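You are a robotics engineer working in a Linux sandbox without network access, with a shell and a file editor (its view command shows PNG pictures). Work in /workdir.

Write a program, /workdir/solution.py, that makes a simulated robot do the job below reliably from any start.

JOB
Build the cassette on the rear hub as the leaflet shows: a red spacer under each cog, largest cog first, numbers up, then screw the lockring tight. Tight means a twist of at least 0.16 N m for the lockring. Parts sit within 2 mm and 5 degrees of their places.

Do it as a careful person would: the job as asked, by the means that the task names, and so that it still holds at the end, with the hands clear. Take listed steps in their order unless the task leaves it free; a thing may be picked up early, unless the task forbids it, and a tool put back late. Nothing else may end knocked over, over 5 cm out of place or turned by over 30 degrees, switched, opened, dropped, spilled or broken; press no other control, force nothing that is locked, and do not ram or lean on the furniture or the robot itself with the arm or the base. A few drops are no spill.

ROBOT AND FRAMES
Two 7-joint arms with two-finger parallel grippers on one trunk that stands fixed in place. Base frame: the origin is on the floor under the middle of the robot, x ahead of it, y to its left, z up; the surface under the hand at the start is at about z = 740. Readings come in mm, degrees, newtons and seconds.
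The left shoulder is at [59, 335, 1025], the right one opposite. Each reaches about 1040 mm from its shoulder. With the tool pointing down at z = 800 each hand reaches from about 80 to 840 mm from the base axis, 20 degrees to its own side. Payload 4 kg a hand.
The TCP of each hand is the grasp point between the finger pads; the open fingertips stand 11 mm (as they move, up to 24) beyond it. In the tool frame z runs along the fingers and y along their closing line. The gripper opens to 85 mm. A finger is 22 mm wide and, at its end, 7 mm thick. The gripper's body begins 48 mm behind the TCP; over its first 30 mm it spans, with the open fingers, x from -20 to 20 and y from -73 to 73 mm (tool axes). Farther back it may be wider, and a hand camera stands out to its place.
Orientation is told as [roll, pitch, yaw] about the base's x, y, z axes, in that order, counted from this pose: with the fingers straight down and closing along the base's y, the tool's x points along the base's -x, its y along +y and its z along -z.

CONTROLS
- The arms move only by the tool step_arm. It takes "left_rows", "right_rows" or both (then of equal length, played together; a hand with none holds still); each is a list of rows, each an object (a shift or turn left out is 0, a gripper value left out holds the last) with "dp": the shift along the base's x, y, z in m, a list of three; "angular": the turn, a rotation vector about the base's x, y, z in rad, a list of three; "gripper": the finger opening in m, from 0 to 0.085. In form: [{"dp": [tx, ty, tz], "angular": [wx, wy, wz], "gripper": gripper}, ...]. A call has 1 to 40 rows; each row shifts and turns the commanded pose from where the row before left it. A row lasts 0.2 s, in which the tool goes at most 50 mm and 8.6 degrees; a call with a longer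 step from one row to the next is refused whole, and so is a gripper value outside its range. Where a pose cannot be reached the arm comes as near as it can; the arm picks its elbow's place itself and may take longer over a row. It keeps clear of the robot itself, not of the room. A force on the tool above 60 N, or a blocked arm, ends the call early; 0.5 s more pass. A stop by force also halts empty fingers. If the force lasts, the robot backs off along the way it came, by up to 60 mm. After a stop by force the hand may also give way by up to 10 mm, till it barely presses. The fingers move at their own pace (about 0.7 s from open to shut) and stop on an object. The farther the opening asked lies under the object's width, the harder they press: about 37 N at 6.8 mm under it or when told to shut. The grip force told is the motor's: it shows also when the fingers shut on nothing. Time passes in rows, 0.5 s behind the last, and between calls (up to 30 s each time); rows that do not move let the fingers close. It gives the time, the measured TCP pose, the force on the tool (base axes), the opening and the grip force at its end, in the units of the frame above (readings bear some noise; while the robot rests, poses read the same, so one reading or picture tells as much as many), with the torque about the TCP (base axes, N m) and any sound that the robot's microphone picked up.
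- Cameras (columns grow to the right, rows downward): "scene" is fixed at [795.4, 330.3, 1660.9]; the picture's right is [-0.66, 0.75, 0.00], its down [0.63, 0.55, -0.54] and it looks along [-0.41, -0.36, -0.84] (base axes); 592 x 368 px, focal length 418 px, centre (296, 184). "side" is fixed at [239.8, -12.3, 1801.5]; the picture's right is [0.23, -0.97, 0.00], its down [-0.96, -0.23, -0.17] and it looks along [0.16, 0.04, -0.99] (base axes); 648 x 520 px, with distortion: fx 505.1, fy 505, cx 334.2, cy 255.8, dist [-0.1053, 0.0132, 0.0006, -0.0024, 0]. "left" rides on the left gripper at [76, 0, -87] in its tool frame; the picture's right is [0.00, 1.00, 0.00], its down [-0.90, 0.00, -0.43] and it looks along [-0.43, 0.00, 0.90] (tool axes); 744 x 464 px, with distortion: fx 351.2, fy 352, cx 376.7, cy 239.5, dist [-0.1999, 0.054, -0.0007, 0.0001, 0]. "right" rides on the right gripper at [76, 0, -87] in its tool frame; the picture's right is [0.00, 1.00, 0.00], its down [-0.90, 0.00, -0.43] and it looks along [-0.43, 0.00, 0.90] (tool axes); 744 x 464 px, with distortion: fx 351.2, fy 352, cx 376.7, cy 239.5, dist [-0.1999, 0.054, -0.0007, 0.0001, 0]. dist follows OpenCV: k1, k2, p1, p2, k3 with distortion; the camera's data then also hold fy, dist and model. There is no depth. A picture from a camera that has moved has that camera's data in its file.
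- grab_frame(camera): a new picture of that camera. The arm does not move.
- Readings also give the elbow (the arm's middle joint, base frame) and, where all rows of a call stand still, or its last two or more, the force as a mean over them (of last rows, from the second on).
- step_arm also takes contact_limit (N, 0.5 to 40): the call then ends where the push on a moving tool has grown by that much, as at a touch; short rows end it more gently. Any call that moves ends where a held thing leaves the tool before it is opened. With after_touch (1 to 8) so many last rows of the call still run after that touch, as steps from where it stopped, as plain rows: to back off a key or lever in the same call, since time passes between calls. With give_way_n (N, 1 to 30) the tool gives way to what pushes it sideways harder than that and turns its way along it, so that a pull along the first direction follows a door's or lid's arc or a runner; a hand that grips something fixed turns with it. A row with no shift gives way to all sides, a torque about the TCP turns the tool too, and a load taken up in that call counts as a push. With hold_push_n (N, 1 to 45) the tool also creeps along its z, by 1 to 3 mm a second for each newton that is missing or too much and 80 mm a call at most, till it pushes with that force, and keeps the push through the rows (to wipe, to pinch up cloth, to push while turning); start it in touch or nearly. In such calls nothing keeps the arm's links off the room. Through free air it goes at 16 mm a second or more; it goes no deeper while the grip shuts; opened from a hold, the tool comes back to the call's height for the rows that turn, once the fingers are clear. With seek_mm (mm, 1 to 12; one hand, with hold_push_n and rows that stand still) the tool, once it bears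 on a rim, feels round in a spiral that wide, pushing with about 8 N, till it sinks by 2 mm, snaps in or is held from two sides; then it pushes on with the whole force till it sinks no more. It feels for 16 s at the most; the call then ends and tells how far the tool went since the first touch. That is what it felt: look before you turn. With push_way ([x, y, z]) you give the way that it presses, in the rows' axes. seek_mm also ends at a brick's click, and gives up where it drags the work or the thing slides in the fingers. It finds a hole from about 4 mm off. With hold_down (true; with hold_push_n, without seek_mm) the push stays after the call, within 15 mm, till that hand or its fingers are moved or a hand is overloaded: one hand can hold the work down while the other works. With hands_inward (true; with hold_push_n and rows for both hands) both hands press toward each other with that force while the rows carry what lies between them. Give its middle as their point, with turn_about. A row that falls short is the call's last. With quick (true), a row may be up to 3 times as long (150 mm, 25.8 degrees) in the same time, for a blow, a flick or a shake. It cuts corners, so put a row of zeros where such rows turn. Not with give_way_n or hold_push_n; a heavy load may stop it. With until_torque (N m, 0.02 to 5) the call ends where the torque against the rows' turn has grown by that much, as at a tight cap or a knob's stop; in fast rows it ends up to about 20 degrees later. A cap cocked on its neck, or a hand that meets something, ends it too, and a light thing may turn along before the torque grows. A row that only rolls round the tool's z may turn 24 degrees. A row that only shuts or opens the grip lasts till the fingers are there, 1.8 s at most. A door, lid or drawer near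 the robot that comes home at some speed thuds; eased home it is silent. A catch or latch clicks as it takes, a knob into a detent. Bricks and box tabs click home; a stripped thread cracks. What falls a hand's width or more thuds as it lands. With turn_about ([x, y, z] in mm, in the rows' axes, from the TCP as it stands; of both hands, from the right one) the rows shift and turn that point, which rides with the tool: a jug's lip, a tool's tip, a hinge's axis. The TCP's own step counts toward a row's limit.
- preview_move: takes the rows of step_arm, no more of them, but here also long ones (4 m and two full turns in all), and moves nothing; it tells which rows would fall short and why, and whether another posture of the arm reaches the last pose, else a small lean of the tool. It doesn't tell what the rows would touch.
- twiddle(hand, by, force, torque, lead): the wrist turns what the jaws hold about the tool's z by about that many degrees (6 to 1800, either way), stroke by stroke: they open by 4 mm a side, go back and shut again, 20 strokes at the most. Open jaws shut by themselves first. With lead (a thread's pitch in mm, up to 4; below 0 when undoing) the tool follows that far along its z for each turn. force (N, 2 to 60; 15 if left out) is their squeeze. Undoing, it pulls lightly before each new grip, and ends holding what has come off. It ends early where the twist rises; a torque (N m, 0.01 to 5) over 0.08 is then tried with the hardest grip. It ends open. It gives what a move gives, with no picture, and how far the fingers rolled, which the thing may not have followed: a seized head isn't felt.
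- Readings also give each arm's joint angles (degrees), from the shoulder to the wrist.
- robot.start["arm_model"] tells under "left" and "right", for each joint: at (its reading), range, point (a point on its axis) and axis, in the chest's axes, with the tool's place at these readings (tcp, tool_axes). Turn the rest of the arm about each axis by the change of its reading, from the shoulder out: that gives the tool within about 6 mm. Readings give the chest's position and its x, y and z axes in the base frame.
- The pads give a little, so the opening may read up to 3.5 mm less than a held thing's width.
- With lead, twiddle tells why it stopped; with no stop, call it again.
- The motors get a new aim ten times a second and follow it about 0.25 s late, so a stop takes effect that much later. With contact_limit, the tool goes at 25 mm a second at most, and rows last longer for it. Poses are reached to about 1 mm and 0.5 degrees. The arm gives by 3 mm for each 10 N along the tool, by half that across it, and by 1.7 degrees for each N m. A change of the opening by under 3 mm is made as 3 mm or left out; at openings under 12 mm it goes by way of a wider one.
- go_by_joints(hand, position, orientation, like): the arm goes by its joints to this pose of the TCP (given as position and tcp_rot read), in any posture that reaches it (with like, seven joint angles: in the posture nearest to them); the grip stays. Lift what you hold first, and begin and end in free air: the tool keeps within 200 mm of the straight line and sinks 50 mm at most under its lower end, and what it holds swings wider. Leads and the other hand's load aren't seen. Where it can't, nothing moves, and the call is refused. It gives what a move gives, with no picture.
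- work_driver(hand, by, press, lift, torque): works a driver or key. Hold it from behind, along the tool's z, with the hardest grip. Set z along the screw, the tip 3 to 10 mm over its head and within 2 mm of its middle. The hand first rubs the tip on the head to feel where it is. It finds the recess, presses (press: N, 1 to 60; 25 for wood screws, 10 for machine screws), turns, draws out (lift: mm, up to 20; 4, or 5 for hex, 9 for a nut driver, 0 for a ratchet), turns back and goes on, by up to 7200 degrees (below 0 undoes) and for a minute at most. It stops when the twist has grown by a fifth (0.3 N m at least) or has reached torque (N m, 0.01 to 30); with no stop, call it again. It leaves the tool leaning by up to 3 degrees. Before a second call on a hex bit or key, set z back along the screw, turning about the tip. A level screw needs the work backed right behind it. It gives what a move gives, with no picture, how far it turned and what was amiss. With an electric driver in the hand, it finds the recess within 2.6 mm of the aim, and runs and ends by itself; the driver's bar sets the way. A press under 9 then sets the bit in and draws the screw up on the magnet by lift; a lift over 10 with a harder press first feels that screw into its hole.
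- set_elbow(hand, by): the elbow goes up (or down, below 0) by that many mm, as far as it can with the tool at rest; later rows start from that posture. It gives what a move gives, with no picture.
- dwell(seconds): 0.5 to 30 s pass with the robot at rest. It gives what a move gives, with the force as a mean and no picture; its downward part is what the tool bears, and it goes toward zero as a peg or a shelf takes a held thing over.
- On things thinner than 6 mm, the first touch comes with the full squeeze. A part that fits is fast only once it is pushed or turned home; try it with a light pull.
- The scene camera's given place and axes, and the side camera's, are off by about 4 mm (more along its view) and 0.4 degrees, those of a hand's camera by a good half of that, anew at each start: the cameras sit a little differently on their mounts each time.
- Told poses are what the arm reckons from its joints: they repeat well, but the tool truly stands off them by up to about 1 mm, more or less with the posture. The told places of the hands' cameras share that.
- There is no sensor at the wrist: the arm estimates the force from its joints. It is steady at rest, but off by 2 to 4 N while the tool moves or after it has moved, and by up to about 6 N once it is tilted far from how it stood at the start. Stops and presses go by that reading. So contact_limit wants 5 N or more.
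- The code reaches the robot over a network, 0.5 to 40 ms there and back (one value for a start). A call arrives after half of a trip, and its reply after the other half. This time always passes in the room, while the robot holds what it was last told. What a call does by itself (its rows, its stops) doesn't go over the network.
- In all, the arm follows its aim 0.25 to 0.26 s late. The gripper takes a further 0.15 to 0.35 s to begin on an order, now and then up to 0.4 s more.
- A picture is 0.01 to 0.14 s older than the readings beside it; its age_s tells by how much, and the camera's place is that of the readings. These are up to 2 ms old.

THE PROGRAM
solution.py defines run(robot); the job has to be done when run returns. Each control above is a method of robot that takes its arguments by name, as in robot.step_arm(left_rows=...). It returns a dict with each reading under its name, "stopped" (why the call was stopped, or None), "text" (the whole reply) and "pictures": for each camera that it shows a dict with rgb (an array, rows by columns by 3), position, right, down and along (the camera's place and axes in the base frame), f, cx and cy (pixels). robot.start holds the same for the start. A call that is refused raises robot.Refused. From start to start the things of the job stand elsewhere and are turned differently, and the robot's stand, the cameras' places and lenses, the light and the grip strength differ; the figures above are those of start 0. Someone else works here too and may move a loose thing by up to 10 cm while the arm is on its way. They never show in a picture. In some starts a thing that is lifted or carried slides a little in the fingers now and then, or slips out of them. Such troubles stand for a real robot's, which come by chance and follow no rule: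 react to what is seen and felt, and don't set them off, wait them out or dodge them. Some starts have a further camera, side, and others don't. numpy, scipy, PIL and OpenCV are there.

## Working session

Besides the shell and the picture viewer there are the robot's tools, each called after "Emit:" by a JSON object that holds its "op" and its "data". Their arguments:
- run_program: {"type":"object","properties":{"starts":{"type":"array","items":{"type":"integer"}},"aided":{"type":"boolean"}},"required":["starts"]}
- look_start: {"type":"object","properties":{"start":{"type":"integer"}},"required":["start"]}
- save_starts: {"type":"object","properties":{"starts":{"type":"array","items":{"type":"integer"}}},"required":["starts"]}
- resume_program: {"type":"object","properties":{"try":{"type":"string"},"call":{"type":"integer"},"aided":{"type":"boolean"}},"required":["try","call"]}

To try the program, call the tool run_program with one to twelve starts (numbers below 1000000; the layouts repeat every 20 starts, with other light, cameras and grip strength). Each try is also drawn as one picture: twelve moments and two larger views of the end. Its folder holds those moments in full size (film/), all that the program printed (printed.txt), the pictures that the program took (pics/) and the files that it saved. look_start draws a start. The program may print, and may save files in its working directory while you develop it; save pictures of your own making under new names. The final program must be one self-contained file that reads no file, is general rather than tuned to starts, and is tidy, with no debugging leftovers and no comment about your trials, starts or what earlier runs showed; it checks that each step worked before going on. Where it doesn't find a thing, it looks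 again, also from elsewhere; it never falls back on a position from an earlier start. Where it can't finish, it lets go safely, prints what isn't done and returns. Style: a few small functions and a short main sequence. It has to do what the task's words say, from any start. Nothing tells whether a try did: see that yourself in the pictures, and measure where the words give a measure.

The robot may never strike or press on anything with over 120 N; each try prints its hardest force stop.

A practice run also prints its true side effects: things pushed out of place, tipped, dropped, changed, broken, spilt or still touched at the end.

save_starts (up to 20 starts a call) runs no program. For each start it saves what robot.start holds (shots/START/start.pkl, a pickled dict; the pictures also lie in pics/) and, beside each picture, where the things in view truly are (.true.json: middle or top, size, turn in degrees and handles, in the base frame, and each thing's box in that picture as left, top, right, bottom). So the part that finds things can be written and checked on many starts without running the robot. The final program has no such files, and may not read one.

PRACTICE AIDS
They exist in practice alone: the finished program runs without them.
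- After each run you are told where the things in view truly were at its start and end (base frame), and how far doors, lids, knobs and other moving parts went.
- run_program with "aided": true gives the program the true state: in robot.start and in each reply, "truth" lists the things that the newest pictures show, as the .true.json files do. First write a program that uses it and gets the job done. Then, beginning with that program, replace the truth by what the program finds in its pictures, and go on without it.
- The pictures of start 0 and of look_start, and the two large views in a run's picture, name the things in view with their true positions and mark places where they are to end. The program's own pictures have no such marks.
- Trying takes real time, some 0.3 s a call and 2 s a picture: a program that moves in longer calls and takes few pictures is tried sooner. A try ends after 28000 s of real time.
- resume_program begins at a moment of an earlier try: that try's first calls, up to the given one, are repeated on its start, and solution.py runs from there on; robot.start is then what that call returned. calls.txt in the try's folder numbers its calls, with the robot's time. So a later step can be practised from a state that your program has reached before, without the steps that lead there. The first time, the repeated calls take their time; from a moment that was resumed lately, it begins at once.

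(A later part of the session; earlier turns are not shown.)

```bash
cd /workdir && ls && wc -l src/*.py && cat src/g_steps.py
```

```text
build.sh
common.py
crop.py
dev.py
dv.py
e.py
e1.py
e10.py
e11.py
e12.py
e13.py
e14.py
e15.py
e16.py
e17.py
e18.py
e2.py
e3.py
e4.py
e5.py
e6.py
e7.py
e8.py
e9.py
ed.py
edit1.py
edit2.py
edit3.py
final.sh
final_064.py
final_075.py
geo.py
inhand.pkl
lg.sh
mk.sh
mkres.py
mkset.py
mont.py
pics
runs
set.pkl
shots
solution.py
sp.pkl
src
src_039
src_054
src_060
src_061
src_068
src_074
src_076
st1.py
st2.py
st3.py
start0
surv.pkl
surv2.pkl
t1.py
t10.py
t11.py
t12.py
t13.py
t14.py
t15.py
t2.py
t20.py
t21.py
t22.py
t3.py
t30.py
t31.py
t32.py
t33.py
t34.py
t35.py
t36.py
t37.py
t38.py
t4.py
t5.py
t6.py
t7.py
t8.py
t9.py
tail.py
unused.py
v
x.py
x1.py
x2.py
x3.py
x4.py
x5.py
x6.py
x7.py
x8.py
x9.py
xcoax.py
xdrop.py
xflip.py
xlib.py
xx.py
   72 src/a_head.py
   63 src/b_shapes.py
  134 src/c_vision.py
  169 src/d_hand.py
  226 src/e_find.py
  143 src/f_grasp.py
  451 src/g_steps.py
 1258 total
# ---------------------------------------------------------------- picking up

def is_thread_up(bench, pictures, part):
    """Whether the lockring lies upside down: its flange is low, and it matches better so."""
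    over = part.pose @ shift(z=-part.rim) @ turn('x', 180)
    upright, inverted = (fit(pictures, part, pose, LYING_LEVEL)[1] for pose in (part.pose, over))
    note('thread', bench.height(part), upright, inverted)
    return bench.height(part) < -2 and inverted > upright + .03


def examine(bench, part):
    """Measure a loose part from two sides close by, and look for a cog's number."""
    hand, tool, width, *_ = plan_grasp(bench, part, bench.hands)
    height = max(hand.hub[2, 3] + 45 - part.pose[2, 3], 80)
    aside = 60 if tool[2, 0] > .25 else -76
    roll = np.clip(hand.lean_and_roll(tool)[1], 30, 330)
    hand.travel(hand.down_at(part.pose[:3, 3] + UP * height, roll, shift(aside)), WIDE_OPEN)
    pictures = [hand.look()]
    hand.travel(tool @ shift(z=-55), width + JAW_ROOM)
    pictures.append(hand.look())
    guesses = [part.pose, *shift(*part.pose[:3, 3]) @ lying_ways(part)]
    pose, match = fit(pictures, part, guesses, reach=5)
    level, level_match = fit(pictures, part, shift(*pose[:3, 3]) @ heading(pose[:, 0]), LYING_LEVEL)
    if tilt_of(pose) < 3 or (level_match > match - .1 and not part.teeth):
        pose = level
    note('examine', part.name, pose, match, [float(edge_match(p, part, pose[None])[0]) for p in pictures])
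    numbered = [read_number(picture, part, pose) for picture in pictures if part.teeth]
    numbered = [found for found in numbered if found is not None]
    if match < (.3 if part.look == 'red' else .5 if numbered else .65):
        part.doubted.append(part.pose)
        raise Trouble('it is not where it was seen')
    part.pose, part.face_up = (numbered[-1], True) if numbered else (pose, not part.teeth)
    if part.look == 'dark':
        part.face_up = not is_thread_up(bench, pictures, part)


def wedge(hand, tool):
    """Take a cog that is wider than the open jaws: push them onto its rim, against its peg."""
    ahead = heading(tool[:, 0])[:3, 0]
    hand.travel(shift(*-7 * ahead) @ tool @ shift(z=-45), WIDE_OPEN)
    hand.feel(shift(*3 * UP - 7 * ahead) @ tool)
    hand.move(shift(*3 * UP - ahead) @ tool, step=2)
    pushed = shift(*17 * ahead - 5 * UP) @ tool
    hand.play(hand.rows([pushed], 2) + [{}])
    back = (hand.pose - pushed)[:3, 3] - .5 * ahead
    hand.play([{'dp': (back / 5000).tolist()}] * 5 + [{}] * 2)
    return hand.reading('finger_gap') > WIDE_OPEN + .7


def clasp(hand, tool, width, on_mat):
    """Feel down to a grasp, right to the mat for a part that lies there, and shut the jaws."""
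    hand.travel(tool @ shift(z=-45), width + JAW_ROOM)
    hand.feel(shift(z=4) @ tool)
    hand.feel(shift(z=-10 * on_mat) @ tool, 1.5, 8 if on_mat else 5)
    if (hand.pose - tool)[2, 3] > 3.5:
        return False
    hand.grip(width - 11)
    return abs(hand.reading('finger_gap') - width) < 3.5


def pick(bench, part):
    """Examine the part, take it and lift it; tells whether the grip is fit for putting it on."""
    examine(bench, part)
    if part.is_home and not part.tried:
        part.home = shift(*part.pose[:3, 3])
    hand, tool, width, on_mat, firm = plan_grasp(bench, part, [bench.hand])
    part.tried.append(tool)
    holds = wedge(hand, tool) if width > WIDE_OPEN else clasp(hand, tool, width, on_mat)
    note('picked', hand.pose @ TOOL_DOWN, hand.reading('finger_gap'), hand.reading('contact_force'))
    if not holds:
        hand.grip(width + JAW_ROOM)
        raise Trouble('the grasp missed')
    hand.load = np.linalg.inv(hand.pose) @ part.pose
    hand.move(first_lift(on_mat) @ hand.pose, step=4)
    hand.rise()
    return firm


def let_go(hand):
    """Release the held part, drawing the jaws off one that is wedged in them, and go up."""
    hand.load = None
    if hand.reading('finger_gap') > WIDE_OPEN:
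        back = -1.5e-3 * heading(hand.pose[:, 0])[:3, 0]
        hand.play([{'dp': back.tolist()}] * 11, contact_limit=40)
    hand.grip(hand.reading('finger_gap') + 7)
    hand.move(shift(z=10) @ hand.pose, step=10)
    hand.rise()


def receiving_grasp(bench, part, face, meeting):
    """The other hand's grasp of a part held out at the meeting pose, clear of the holding one."""
    giver = bench.hand

    def fingertips(tool, width):
        corners = product((-9, 9), (-width / 2 - 4, width / 2 + 4), [finger_reach(width)])
        return apply(tool, np.array(list(corners)))

    def merit(grasp):
        tool, width, lean = grasp
        apart = fingertips(tool, width)[:, None] - fingertips(meeting, giver.reading('finger_gap'))
        return (min(np.linalg.norm(apart, axis=-1).min(), 35) - abs(lean - 8) / 4
                + tool[:3, 0] @ [-2, 0, 3] + 30 * tool[1, 2] * giver.sign)

    how = ('pinched', SHALLOW_GRIP) if part.too_wide else ('across', grip_depth(bench, part))
    return max(grasps(part, face, *how), key=merit)


def turn_over(bench, part):
    """Pass the held part to the other hand, which takes it from its other face."""
    giver, taker = bench.hand, bench.hands[bench.hand is bench.hands[0]]
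    meeting = turn('x', -90 * giver.sign) @ TOOL_DOWN
    askew = np.degrees((meeting @ giver.load)[0, 2]) * giver.sign
    meeting = shift(470, 0, 1060) @ turn('z', askew / 2) @ meeting
    face = meeting @ giver.load @ shift(z=-part.rim) @ turn('y', 180)
    tool, width, _ = receiving_grasp(bench, part, face, meeting)
    note('meeting', meeting, tool, face)
    giver.move(meeting @ shift(z=-100))
    taker.move(tool @ shift(z=-100), width + 12)
    giver.move(meeting)
    taker.move(tool @ shift(z=-30))
    taker.feel(tool, 2)
    taker.grip(width - 11)
    note('taken', taker.pose, giver.pose, taker.reading('finger_gap'), taker.reading('contact_force'))
    if abs(taker.reading('finger_gap') - width) < 3.5:
        taker.load, giver.load, bench.hand = np.linalg.inv(taker.pose) @ face, None, taker
        part.face_up = not part.teeth      # a cog has yet to show its number
    empty = giver if bench.hand is taker else taker
    empty.grip(empty.reading('finger_gap') + 12)
    empty.move(empty.pose @ shift(z=-100), step=20)
    empty.park()
    bench.hand.move(bench.hand.down_at(bench.hub[:3, 3] + UP * 90, 180 - 145 * bench.hand.sign))
    see_load(bench.hand, part)


def set_down(bench, part):
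    """If the part is still held, put it back on its post."""
    hand, options = bench.hand, []
    if hand.load is None:
        return
    part.pose, width = part.home, hand.reading('finger_gap')
    points = obstacles(bench, part)
    for spin in range(0, 360, 20):
        tool = part.home @ turn('z', spin) @ np.linalg.inv(hand.load)
        route = [hand.above(tool), tool]
        options.append((crowding(tool, width, points) + awkwardness(bench, hand, route), route,
                        Grasp(hand, tool, width, False, False)))
    with suppress(Trouble):
        tool = handiest(bench, options).tool
        hand.travel(shift(z=30) @ tool)
        hand.feel(shift(z=3) @ tool, 3)
    with suppress(Trouble):
        if hand.load is not None:
            hand.feel(shift(z=TABLE_Z - hand.pose[2, 3]) @ hand.pose, 2, 5)
    let_go(hand)


def fetch(bench, part):
    """Get the part firmly into a hand, face up. A frail grip only takes it back to its post."""
    for _ in range(3):
        firm = pick(bench, part)
        if not part.face_up and (firm or part.too_wide):
            see_load(bench.hand, part)
            if not part.face_up:
                turn_over(bench, part)
                firm = not part.too_wide
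        if firm and part.face_up:
            return
        set_down(bench, part)
    raise Trouble('it cannot be got into the hand the right way up')


# ---------------------------------------------------------------- putting on

def see_load(hand, part):
    """Measure how the part sits in the fingers, where it may have slid; gives the picture."""
    if abs(hand.reading('finger_gap') - WIDE_OPEN) < .4:
        hand.load = None
        raise Trouble('it slipped out of the fingers')
    picture, tool = hand.look(), hand.pose
    pivot = shift(*hand.load[:3, 3])
    guesses = [tool @ shift(x, 0, z) @ pivot @ turn('y', pitch) @ np.linalg.inv(pivot) @ hand.load
               for x, z, pitch in product((0, -6, 6), (0, -6, 6), (0, -14, 14, -30, 30))]
    pose, match = fit([picture], part, [guess @ spin for guess in guesses for spin in part.spins])
    note('load', np.linalg.inv(tool @ hand.load) @ pose, match)
    if match < .4:
        raise Trouble('it is not seen in the fingers')
    ray = (pose - picture.pose)[:3, 3] / np.linalg.norm((pose - picture.pose)[:3, 3])
    farther = (pose - tool @ hand.load)[:3, 3] @ ray
    pose = shift(*-ray * np.clip(farther / 2, -.8, .8)) @ pose      # one view tells distance poorly
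    numbered = read_number(picture, part, pose) if part.teeth else None
    hand.load = np.linalg.inv(tool) @ (pose if numbered is None else numbered)
    part.face_up |= numbered is not None
    return picture


def over_hub(hand, part, height, aside=(0, 0)):
    """The tool pose that holds the part square over the hub, its lower face at that height."""
    return hand.hub @ shift(*aside, height + part.thickness) @ np.linalg.inv(hand.load)


def line_up(hand, part):
    """Bring the held part over the axle and correct by the camera till the two are in line."""
    height = 40 if part.look == 'dark' else .5
    hand.travel(over_hub(hand, part, max(height, 25)))
    for _ in range(3):
        hand.feel(over_hub(hand, part, height))
        hub = see_cap(see_load(hand, part), hand.hub)
        hand.hub = hand.hub if hub is None else hub
        error = np.linalg.inv(hand.pose) @ over_hub(hand, part, height)
        if np.linalg.norm(error[:3, 3]) < 2.5 and np.trace(error[:3, :3]) > 2.997:
            return
        hand.feel(over_hub(hand, part, height + 8))


def held_pose(hand):
    """The held part's pose in the hub's frame."""
    return np.linalg.inv(hand.hub) @ hand.pose @ hand.load


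def depth_on(hand, part):
    """How far the held part's lower face is under the splines' ends."""
    return SPLINE_TOP + part.thickness - held_pose(hand)[2, 3]


def fingers_down(bench, part):
    """Whether the fingertips stand on the cogs that are on the hub already."""
    hand = bench.hand
    tips = lowest(hand.pose, hand_blocks(hand.reading('finger_gap')))
    return tips < hand.hub[2, 3] + bench.top_cog(part) + 1.2


def lower(bench, part, aside=(0, 0)):
    """Feel down with the held part, to a little way along the splines."""
    hand = bench.hand
    for height in (3.5, 2.3, 1.3):
        hand.feel(over_hub(hand, part, SPLINE_TOP + height, aside), 2, 6)
    note('aim', held_pose(hand))
    push = 12 if part.teeth and not part.too_wide else 8
    hand.feel(over_hub(hand, part, max(bench.seat(part) - 2.5, SPLINE_TOP - 7), aside), 1, push)


def is_on(bench, part):
    """Whether the held part has entered the splines, or will when it is let go."""
    hand = bench.hand
    note('depth', depth_on(hand, part), hand.reading('contact_force'), 'tips', fingers_down(bench, part))
    if depth_on(hand, part) < 5.5 or part.too_wide:
        see_load(hand, part)
        note('seen', depth_on(hand, part), held_pose(hand))
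    pose, depth = held_pose(hand), depth_on(hand, part)
    on_all_round = depth - BORE_RADIUS * np.sin(np.radians(tilt_of(pose))) > 2.5
    will_drop_on = depth > 1.3 or (fingers_down(bench, part) and np.hypot(*pose[:2, 3]) < .7)
    return on_all_round or (will_drop_on and tilt_of(pose) < 4 and not part.too_wide)


def slide_on(bench, part):
    """Lower the part onto the splines; where it bears on their ends, feel for the way in."""
    hand, can_seek = bench.hand, part.teeth and not part.too_wide
    lower(bench, part)
    for aside in [(0, 0), *spokes(5)[[0, 2, 4, 1, 3], :2] * .8]:
        if part.look == 'dark' or is_on(bench, part):
            break
        if can_seek and tilt_of(held_pose(hand)) < 7 and not fingers_down(bench, part):
            hand.play([{}] * 2, hold_push_n=8, seek_mm=2, push_way=[0, 0, -1])
            note('sought', hand.reply['stopped'])
            if is_on(bench, part):
                break
        if tilt_of(held_pose(hand)) > 4:
            aside = -.7 * heading(held_pose(hand)[:, 2])[:2, 0]      # toward the side that caught
            line_up(hand, part)
        lower(bench, part, aside)
    else:
        if part.too_wide and not is_on(bench, part):      # drawing the jaws off would drag it down
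            raise Trouble('it does not go onto the splines')
    if depth_on(hand, part) > 4.5 or part.too_wide:
        rest = SPLINE_TOP - bench.seat(part) - depth_on(hand, part)
        hand.feel(shift(z=-max(rest, 0)) @ hand.pose, 2, 8)
    note('down', depth_on(hand, part), held_pose(hand))


def press_top(hand, opening, force):
    """Press the fingertips down on both sides of the axle; gives the height that they reach."""
    above = hand.hub @ shift(z=finger_reach(opening) + 10) @ TOOL_DOWN
    hand.travel(above @ shift(z=-10), opening)
    hand.grip(opening)
    hand.feel(above @ shift(z=10 - SPLINE_SEAT), 2, force)
    height = hand.pose[2, 3] - finger_reach(opening) - hand.hub[2, 3]
    note('pressed', height, hand.reading('contact_force'))
    hand.grip(opening + 15)
    hand.rise()
    return height


def view_hub(bench, yaw=0):
    """A picture of the hub from above, and the hub's pose in that picture."""
    hand = bench.upright_hand()
    hand.travel(hand.hub @ shift(z=45) @ turn('z', yaw) @ TOOL_DOWN, WIDE_OPEN)
    picture = hand.look()
    hub = see_cap(picture, hand.hub)
    return picture, hand.hub if hub is None else hub


def see_hanging(bench, part):
    """The pose, in the hub's frame, of a cog that hangs cocked on the splines' ends, or None."""
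    hangs = np.array([turn('z', way) @ shift(off, 0, SPLINE_TOP + 1.5 - .4 * off)
                      @ turn('zy', -way, tilt) @ spin
                      for way, (off, tilt), spin in product(range(0, 360, 12), HANGS, part.spins)])
    for yaw in (0, 180):
        picture, hub = view_hub(bench, yaw)
        pose, match = fit([picture], part, hub @ hangs, (3, 3, 3, 10, 10), 3)
        pose = read_number(picture, part, pose)
        note('hanging', None if pose is None else np.linalg.inv(hub) @ pose, match)
        if pose is not None and match > .4:
            part.pose = pose
            return np.linalg.inv(hub) @ pose
    return None


def steer(hand, hang):
    """Press a hanging cog level with the fingertips, and rub it round till it drops on."""
    level = shift(*hang[:2, 3], SPLINE_TOP + finger_reach(40)) @ heading(hang[:, 2])
    start = min((hand.hub @ level @ turn('z', side) @ TOOL_DOWN for side in (-90, 90)),
                key=lambda tool: abs(hand.lean_and_roll(tool)[1] - 180))
    hand.travel(start @ shift(z=-35), 40)
    hand.feel(start @ shift(z=4), 1.5, 8)
    twist = Rotation.from_matrix(hang[:3, :3]).as_rotvec(degrees=True)[2]
    turned = hand.pose @ turn('z', np.clip(twist, -60, 60))
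    middle = frame([*hand.hub[:2, 3], turned[2, 3]], turned[:3, :3])
    circuit = [shift(*way) @ middle for way in (*spokes(5), *2 * spokes(8))]
    hand.play(hand.rows([turned, middle, *circuit, middle], 1, 3), hold_push_n=6)
    note('steered', np.linalg.inv(hand.hub) @ hand.pose @ shift(z=finger_reach(40)) @ TOOL_DOWN, hand.reading('contact_force'), hand.reply['stopped'])
    hand.rise()


def looks_seated(bench, part):
    """Whether the camera shows the part level at its place; keeps its pose if it shows at all."""
    picture, hub = view_hub(bench)
    seat = hub @ shift(z=bench.seat(part) + part.thickness)
    pose, match = fit([picture], part, seat, (.3, .3, 4, 3, 3), 2)
    pose = read_number(picture, part, pose) if part.teeth else pose
    note('seated', None if pose is None else np.linalg.inv(seat) @ pose, match)
    part.pose = pose if match > .38 else None
    if part.pose is None:
        return False
    error = np.linalg.inv(seat) @ pose
    is_down = -2.2 < error[2, 3] < min(2.2, (SPLINE_TOP - bench.seat(part)) / 2)
    is_square = np.hypot(*error[:2, 3]) < 1.1 and tilt_of(error) < 2.4
    return is_down and is_square and np.trace(error[:3, :3]) > 2.99


def is_seated(bench, part, released):
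    """Look whether the part lies at its place; if it hangs or stops short, work it down."""
    for _ in range(6):
        if looks_seated(bench, part):
            return True
        hang = see_hanging(bench, part) if part.teeth else None
        if hang is None:
            break
        if np.hypot(*hang[:2, 3]) > 10.5:      # not round the axle: pressing would tip it off
            return False
        steer(bench.hand, hang)
    if not released if part.pose is None else tilt_of(part.pose) > 12:      # better taken again
        return False
    top = press_top(bench.hand, 28 if part.look == 'dark' else 36.5, 12)
    felt = abs(top - bench.seat(part) - part.thickness) < 1.2
    return looks_seated(bench, part) or (felt and part.pose is not None)


def put_on_next(bench):
    """Take the next part to its place on the hub; after a mishap, find it again and start over."""
    part = bench.loose[0]
    for _ in range(12):
        survey(bench)
        released = False
        try:
            fetch(bench, part)
            line_up(bench.hand, part)
            slide_on(bench, part)
            released = True
            let_go(bench.hand)
        except Trouble as trouble:
            print(f'{part.name}: {trouble}')
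            set_down(bench, part)
        with suppress(Trouble):
            if is_seated(bench, part, released):
                part.pose = bench.hub @ shift(z=bench.seat(part) + part.thickness)
                bench.built.append(bench.loose.pop(0))
                note('## on the hub:', part.name)
                return
    raise Trouble(f'the {part.name} could not be put on')


# ---------------------------------------------------------------- tightening

def surround(hand, height):
    """Bring the open fingertips down round the lockring, to a height over the splines' ends."""
    tool = hand.down_at(hand.hub[:3, 3] + UP * (SPLINE_TOP + height + finger_reach(40)), 180)
    hand.travel(tool @ shift(z=-10), 55)
    hand.feel(tool, 2)


def screw(hand, height, degrees):
    surround(hand, height)
    hand.command('twiddle', hand=hand.side, by=degrees, force=60, torque=.35, lead=1.0)
    note('twiddle', hand.reply['stopped'], hand.pose @ TOOL_DOWN, hand.reading('finger_gap'))


def twist_borne(hand):
    """The twist that the lockring bears in the hardest grip.

    The torque reading drifts, so it is taken with shut and with open fingers alternately.
    """
    surround(hand, .7)
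    twists = []
    for opening in (0, 50) * 7:
        hand.grip(opening)
        hand.play([{'angular': [0, 0, -np.radians(1.5)], 'gripper': opening / 1000}] * 3)
        twists.append(hand.reading('ft_torque')[2])
    note('twists', np.median(np.subtract(twists[::2], twists[1::2])), np.mean(twists[::2]) - np.mean(twists[1::2]), np.subtract(twists[::2], twists[1::2]), hand.pose[:3, 3])
    return np.mean(twists[::2]) - np.mean(twists[1::2])


def tighten(bench):
    """Screw the lockring on till it is down and bears the twist, by the mean of two rounds."""
    hand, twists = bench.upright_hand(), [0]
    screw(hand, 4, 1080)
    for _ in range(8):
        with suppress(Trouble):
            screw(hand, 1.3, 400)
            is_down = press_top(hand, 28, 6) < SPLINE_TOP + 7.2
            twists.append(twist_borne(hand) if is_down else 0)
        if np.mean(twists[-2:]) > TIGHT_TWIST:
            return
    raise Trouble('the lockring does not come tight')


def run(robot):
    bench = Bench(robot)
    try:
        find_hub(bench)
        take_stock(bench)
        while bench.loose:
            put_on_next(bench)
        tighten(bench)
        print('The cassette is built and the lockring is tight.')
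    except (Trouble, robot.Refused) as trouble:
        left = [part.name for part in bench.loose] + ['tightening']
        print(f'Stopped ({trouble}). Not done: {", ".join(left)}.')
    for hand in bench.hands:
        with suppress(Trouble):
            hand.grip(WIDE_OPEN)
            hand.park()
```

```bash
cd /workdir && cat src/a_head.py src/b_shapes.py src/c_vision.py
```

```text
"""Build a bicycle cassette on the rear hub: eight spacers, eight cogs and the lockring.

Lengths are in mm, angles in degrees, and poses are 4 x 4 matrices in the base frame.
A part's frame lies in the middle of its upper face; a cog's number is on its -x side.
"""
from collections import defaultdict, namedtuple
from contextlib import suppress
from itertools import chain, product

import cv2
import numpy as np
from scipy.optimize import least_squares
from scipy.spatial.transform import Rotation

TABLE_Z = 744.0           # top of the kit's mat, roughly; measured once the hub is found
TOOTH_COUNTS = (21, 19, 17, 16, 15, 14, 13, 12)
# Heights on the hub, from the end of its axle.
CAP_TOP, SPLINE_TOP, SPLINE_SEAT, STAND_FOOT = -4.3, -6.0, -42.0, -150.0
# How far behind the hub, in the kit's frame, the lockring's post and the leaflet stand.
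LOCKRING_POST, LEAFLET_FOOT = 117.0, 182.0
SPACER_THICKNESS, LOCKRING_FLANGE = 2.62, 3.8
WIDE_OPEN = 85.0
JAW_ROOM = 10.0           # how much wider than a part the jaws open to take it
WEDGE_OFFSET = 20.0       # how far off its middle the jaws wedge a cog that is wider than they open
SHALLOW_GRIP, DEEP_GRIP = 4.4, 8.5      # how far the fingertips go past the middle of a rim
TIGHT_TWIST = 0.17        # N m, with a margin over the 0.16 asked for
BORE_RADIUS = 16.85
# How far off the axle, and how tilted, a cog may hang on the splines' ends.
HANGS = ((1, 8), (3, 25), (5, 33), (9, 33), (7, 40), (11, 40), (9, 47), (14, 47))
LYING_LEVEL = (8, 8, 8, .01, .01)       # slack of a fit that keeps a part from tilting
UP = np.array([0.0, 0.0, 1.0])


class Trouble(Exception):
    """A step did not work."""


# ---------------------------------------------------------------- poses

def frame(position=(0, 0, 0), axes=np.eye(3)):
    pose = np.eye(4)
    pose[:3, :3], pose[:3, 3] = axes, position
    return pose


def shift(x=0.0, y=0.0, z=0.0):
    return frame((x, y, z))


def turn(order, *angles):
    return frame(axes=Rotation.from_euler(order, np.squeeze(angles), degrees=True).as_matrix())


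def heading(way):
    """The level frame whose x runs along a direction."""
    return turn('z', np.degrees(np.arctan2(way[1], way[0])))


def apply(pose, points):
    """Points of a frame (or of a stack of frames) in the parent frame."""
    return points @ np.swapaxes(pose[..., :3, :3], -1, -2) + pose[..., None, :3, 3]


def tilt_of(pose):
    return np.degrees(np.arccos(np.minimum(np.abs(pose[..., 2, 2]), 1)))


def spokes(count):
    angles = np.arange(count) * 2 * np.pi / count
    return np.column_stack([np.cos(angles), np.sin(angles), np.zeros(count)])


# ---------------------------------------------------------------- the parts

def circle(radius, side, wall=0.0, z=0.0, count=48):
    """Edge rows (point, normal away from the material, depth of the wall below it)."""
    out = spokes(count)
    return np.column_stack([out * radius + UP * z, out * side, np.full(count, wall)])


def cog_edges(teeth, pitch_radius):
    """Edge rows of a cog for a half-inch chain with a bore of nine splines."""
    half = np.array([[2.2, -3.25, -.57, .82], [3.55, -1.65, -.9, .44], [4.5, .5, -.93, .37]])
    gullet = np.vstack([half, half * [-1, 1, -1, 1], [0, -3.9, 0, 1]])
    rows = np.zeros((len(gullet), 7))
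    rows[:, [0, 1, 3, 4]] = gullet * [1, -1, 1, -1] - [0, pitch_radius, 0, 0]

    def around(rows, count, phase=0.0):
        turns = [turn('z', (k + phase) * 360 / count)[:3, :3] for k in range(count)]
        return np.vstack([np.column_stack([rows[:, :3] @ t.T, rows[:, 3:6] @ t.T, rows[:, 6]])
                          for t in turns])

    tip = np.array([[0, -pitch_radius - 2.5, 0, 0, -1, 0, 0]])
    return np.vstack([around(rows, teeth), around(tip, teeth, .5), circle(BORE_RADIUS, -1)])


class Part:
    """A ring-shaped part: its looks, its size, and where it was last seen."""

    def __init__(self, name, look, edges, radius, band, thickness, teeth=0):
        self.name, self.look, self.edges = name, look, edges
        self.radius, self.band, self.thickness, self.teeth = radius, band, thickness, teeth
        self.rim = min(thickness, LOCKRING_FLANGE)       # thickness where the jaws take it
        self.spins = [turn('z', k * 120 / teeth) for k in (0, -1, 1)] if teeth else [np.eye(4)]
        self.too_wide = 2 * radius > WIDE_OPEN
        self.pose, self.home = None, None         # where it is, and where it stood in the kit
        self.face_up = False                      # whether it was seen to lie the right way up
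        self.tried, self.doubted = [], []         # grasps tried, places where it was not

    @property
    def is_home(self):
        return np.linalg.norm((self.pose - self.home)[:3, 3]) < 9


def cog(teeth):
    pitch_radius = 6.35 / np.sin(np.pi / teeth)
    return Part(f'{teeth}T cog', 'bright', cog_edges(teeth, pitch_radius), pitch_radius + 2,
                (17.1, pitch_radius - 4.1), 1.8, teeth)


def spacer(number):
    edges = np.vstack([circle(20.5, 1, 2.4), circle(17.75, -1, 2.4)])
    return Part(f'spacer {number}', 'red', edges, 20.5, (17.75, 20.5), SPACER_THICKNESS)


def lockring():
    edges = np.vstack([circle(20.2, 1, LOCKRING_FLANGE), circle(11.1, -1, 8, count=24)])
    return Part('lockring', 'dark', edges, 20, (10.6, 20), 10)


def axle_cap():
    edges = np.vstack([circle(8.3, 1, 1.65), circle(4.7, -1, -3.4)])
    return Part('hub', 'bright', edges, 8.5, (5, 8.5), 3)


# ---------------------------------------------------------------- seeing

class Picture:
    """A camera picture, with maps that are high on metal, red, dark, green and blue things."""

    def __init__(self, shot, mount_error=np.eye(4)):
        axes = np.column_stack([shot['right'], shot['down'], shot['along']])
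        self.told = frame(shot['position'], axes)
        self.pose = self.told @ mount_error
        self.focal = np.array([shot['f'], shot.get('fy', shot['f'])])
        self.centre = np.array([shot['cx'], shot['cy']])
        self.dist = shot.get('dist', np.zeros(5))
        rgb = cv2.GaussianBlur(shot['rgb'].astype(np.float32), (0, 0), .6)
        r, g, b = np.log(rgb + .4 * np.median(rgb)).transpose(2, 0, 1)
        self.maps = {'bright': (r + 2 * b) / 3, 'red': r - g, 'dark': r + 1.5 * b - 3 * g,
                     'green': g - np.maximum(r, b), 'blue': b - (r + g) / 2}

    def pixels(self, points):
        local = (points - self.pose[:3, 3]) @ self.pose[:3, :3]
        x, y = np.moveaxis(local[..., :2] / np.maximum(local[..., 2:], 1), -1, 0)
        k1, k2, p1, p2, k3 = self.dist
        r2 = np.minimum(x * x + y * y, 2.5)
        radial = 1 + r2 * (k1 + r2 * (k2 + r2 * k3))
        bent = [x * radial + 2 * p1 * x * y + p2 * (r2 + 2 * x * x),
                y * radial + 2 * p2 * x * y + p1 * (r2 + 2 * y * y)]
        return np.stack(bent, -1) * self.focal + self.centre

    def read(self, look, pixels):
        """A map's values at some pixels; outside the picture it goes on as at the border."""
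        table = pixels.reshape(-1, pixels.shape[-2], 2).astype(np.float32)
        values = [cv2.remap(self.maps[look], table[i:i + 30000], None, cv2.INTER_LINEAR,
                            borderMode=cv2.BORDER_REPLICATE) for i in range(0, len(table), 30000)]
        return np.vstack(values).reshape(pixels.shape[:-1])

    def plan_view(self, look, middle, half, cell):
        """The map as seen from straight above on a level square, and that square's points."""
        steps = np.arange(-half, half + cell / 2, cell)
        grid = np.stack(np.meshgrid(steps, steps, 0, indexing='ij'), -1)[:, :, 0] + middle
        pixels = self.pixels(grid)
        inside = ((pixels > 0) & (pixels < self.maps[look].shape[::-1])).all(-1)
        return np.where(inside, self.read(look, pixels), np.median(self.maps[look])), grid


def ring_spots(picture, part, middle, half, count):
    """The places near a point that look most like a ring of the part's colour and size."""
    cell = part.band[0] / 11
    view, grid = picture.plan_view(part.look, middle, half + 1.3 * part.radius, cell)
    band = cv2.dilate(view, np.ones((3, 3)))
    radii = np.array([np.mean(part.band), .5 * part.band[0], 1.3 * part.radius]) / cell
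    score = 0
    for way in spokes(16)[:, :2]:
        on, inside, outside = (np.roll(layer, -np.round(way * radius).astype(int), (0, 1))
                               for layer, radius in zip((band, view, view), radii))
        score = score + np.tanh(3 * (on - inside)) + np.tanh(3 * (on - outside))
    score = cv2.GaussianBlur(score, (0, 0), 1)
    peaks = (score == cv2.dilate(score, np.ones((9, 9))))
    peaks &= np.abs(grid - middle).max(-1) <= half
    return grid[peaks][np.argsort(-score[peaks])[:count]]


def edge_steps(picture, part, poses, reach):
    """For each pose and edge point: how sharply the map falls across it, at 13 offsets."""
    points = apply(poses, part.edges[:, :3])
    normals = apply(poses, part.edges[:, 3:6]) - poses[:, None, :3, 3]
    axis = poses[:, None, :3, 2]
    sight = points - picture.pose[:3, 3]
    wall_shows = (sight * normals).sum(-1) * (sight * axis).sum(-1) > 0
    points = points - axis * (wall_shows * part.edges[:, 6])[..., None]
    here = picture.pixels(points)
    per_mm = picture.pixels(points + normals) - here
    pixel = np.linalg.norm(sight, axis=-1).mean() / picture.focal[0]
    offsets = np.linspace(-4 / 3, 4 / 3, 17) * max(reach, 2.5 * pixel)
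    values = picture.read(part.look, here[:, :, None] + per_mm[:, :, None] * offsets[:, None])
    across = np.cross(np.cross(axis, normals), sight)
    across /= np.linalg.norm(across, axis=-1, keepdims=True)
    return values[..., :-4] - values[..., 4:], offsets[2:-2], points, normals, across


def fit(pictures, part, guesses, slack=(8, 8, 8, 25, 25), reach=4.0):
    """Draw each guessed pose onto the part's edges; gives the best pose and its match (0 to 1).

    slack tells how far the guesses may be off: along x, y, z and about x, y.
    """
    poses = start = np.array(guesses).reshape(-1, 4, 4)
    poses, swell = poses.copy(), np.zeros((len(poses), 1))
    spin_slack = 30 if part.teeth else .1
    stiffness = np.diag(np.r_[slack[:3], np.radians([*slack[3:], spin_slack]), 1] ** -2.0)
    for span in reach * np.array([1, 1, .8, .6, .5, .4, .3, .25, .2, .2, .2]):
        turned = Rotation.from_matrix(poses[:, :3, :3] @ start[:, :3, :3].transpose(0, 2, 1))
        drift = np.hstack([(poses - start)[:, :3, 3], turned.as_rotvec(), swell])
        matrix, pull = stiffness, -drift @ stiffness
        for picture in pictures:
            steps, offsets, points, normals, across = edge_steps(picture, part, poses, span)
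            sharp = np.maximum(steps, 1e-4) ** 3 * np.exp(-(offsets / offsets[-1]) ** 2)
            found = sharp @ offsets / sharp.sum(-1) - swell
            weight = 8 * np.clip(steps.max(-1) / .25, 0, 1) ** 2
            weight = weight / (offsets[-1] ** 2 + (2.5 * found) ** 2)
            slope = (across * normals).sum(-1, keepdims=True)
            rows = np.dstack([across, np.cross(points - poses[:, None, :3, 3], across), slope])
            matrix = matrix + np.einsum('sni,sn,snj->sij', rows, weight, rows, optimize=True)
            pull = pull + np.einsum('sni,sn->si', rows, weight * found * slope[..., 0])
        step = np.linalg.solve(matrix, pull[..., None])[..., 0]
        poses[:, :3, :3] = Rotation.from_rotvec(step[:, 3:6]).as_matrix() @ poses[:, :3, :3]
        poses[:, :3, 3] += step[:, :3]
        swell = swell + step[:, 6:]
    match = np.mean([edge_match(picture, part, poses) for picture in pictures], 0)
    best = np.argmax(match - tilt_of(poses) / 400)
    return poses[best], match[best]


def edge_match(picture, part, poses):
    steps = edge_steps(picture, part, poses, 1.2)[0]
    own = steps[..., 5:8].max(-1) - .5 * np.maximum(steps[..., [0, -1]].max(-1), 0)
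    return np.clip(own / .12, 0, 1).mean(-1)


def read_number(picture, part, pose):
    """A cog's pose turned by whole teeth to where its number is, or None if none shows."""
    height = min(6.8, .8 * (part.band[1] - part.band[0]) - .45)
    text = np.zeros((40, 140), np.uint8)
    for left, letter in zip((30, 56, 87), f'{part.teeth}T'):
        cv2.putText(text, letter, (left, 34), cv2.FONT_HERSHEY_SIMPLEX, 1.35, 255, 4)
    cell = height / 32
    blur = np.linalg.norm(pose[:3, 3] - picture.pose[:3, 3]) / picture.focal[0] / cell
    text = -cv2.GaussianBlur(text.astype(np.float32), (0, 0), max(blur, 2))[8:34, 14:126]
    down, right = np.mgrid[-17:17, -62:62] * cell
    patch = np.stack([.1 - np.mean(part.band) - down, -right, 0 * down], -1)
    poses = [pose @ turn('z', k * 360 / part.teeth) for k in range(part.teeth)]
    scores = [cv2.matchTemplate(picture.read('bright', picture.pixels(apply(p, patch))), text,
                                cv2.TM_CCOEFF_NORMED).max() for p in poses]
    note('number', part.name, np.sort(scores)[-2:], np.argmax(scores))
    return poses[np.argmax(scores)] if max(scores) > .76 else None
```

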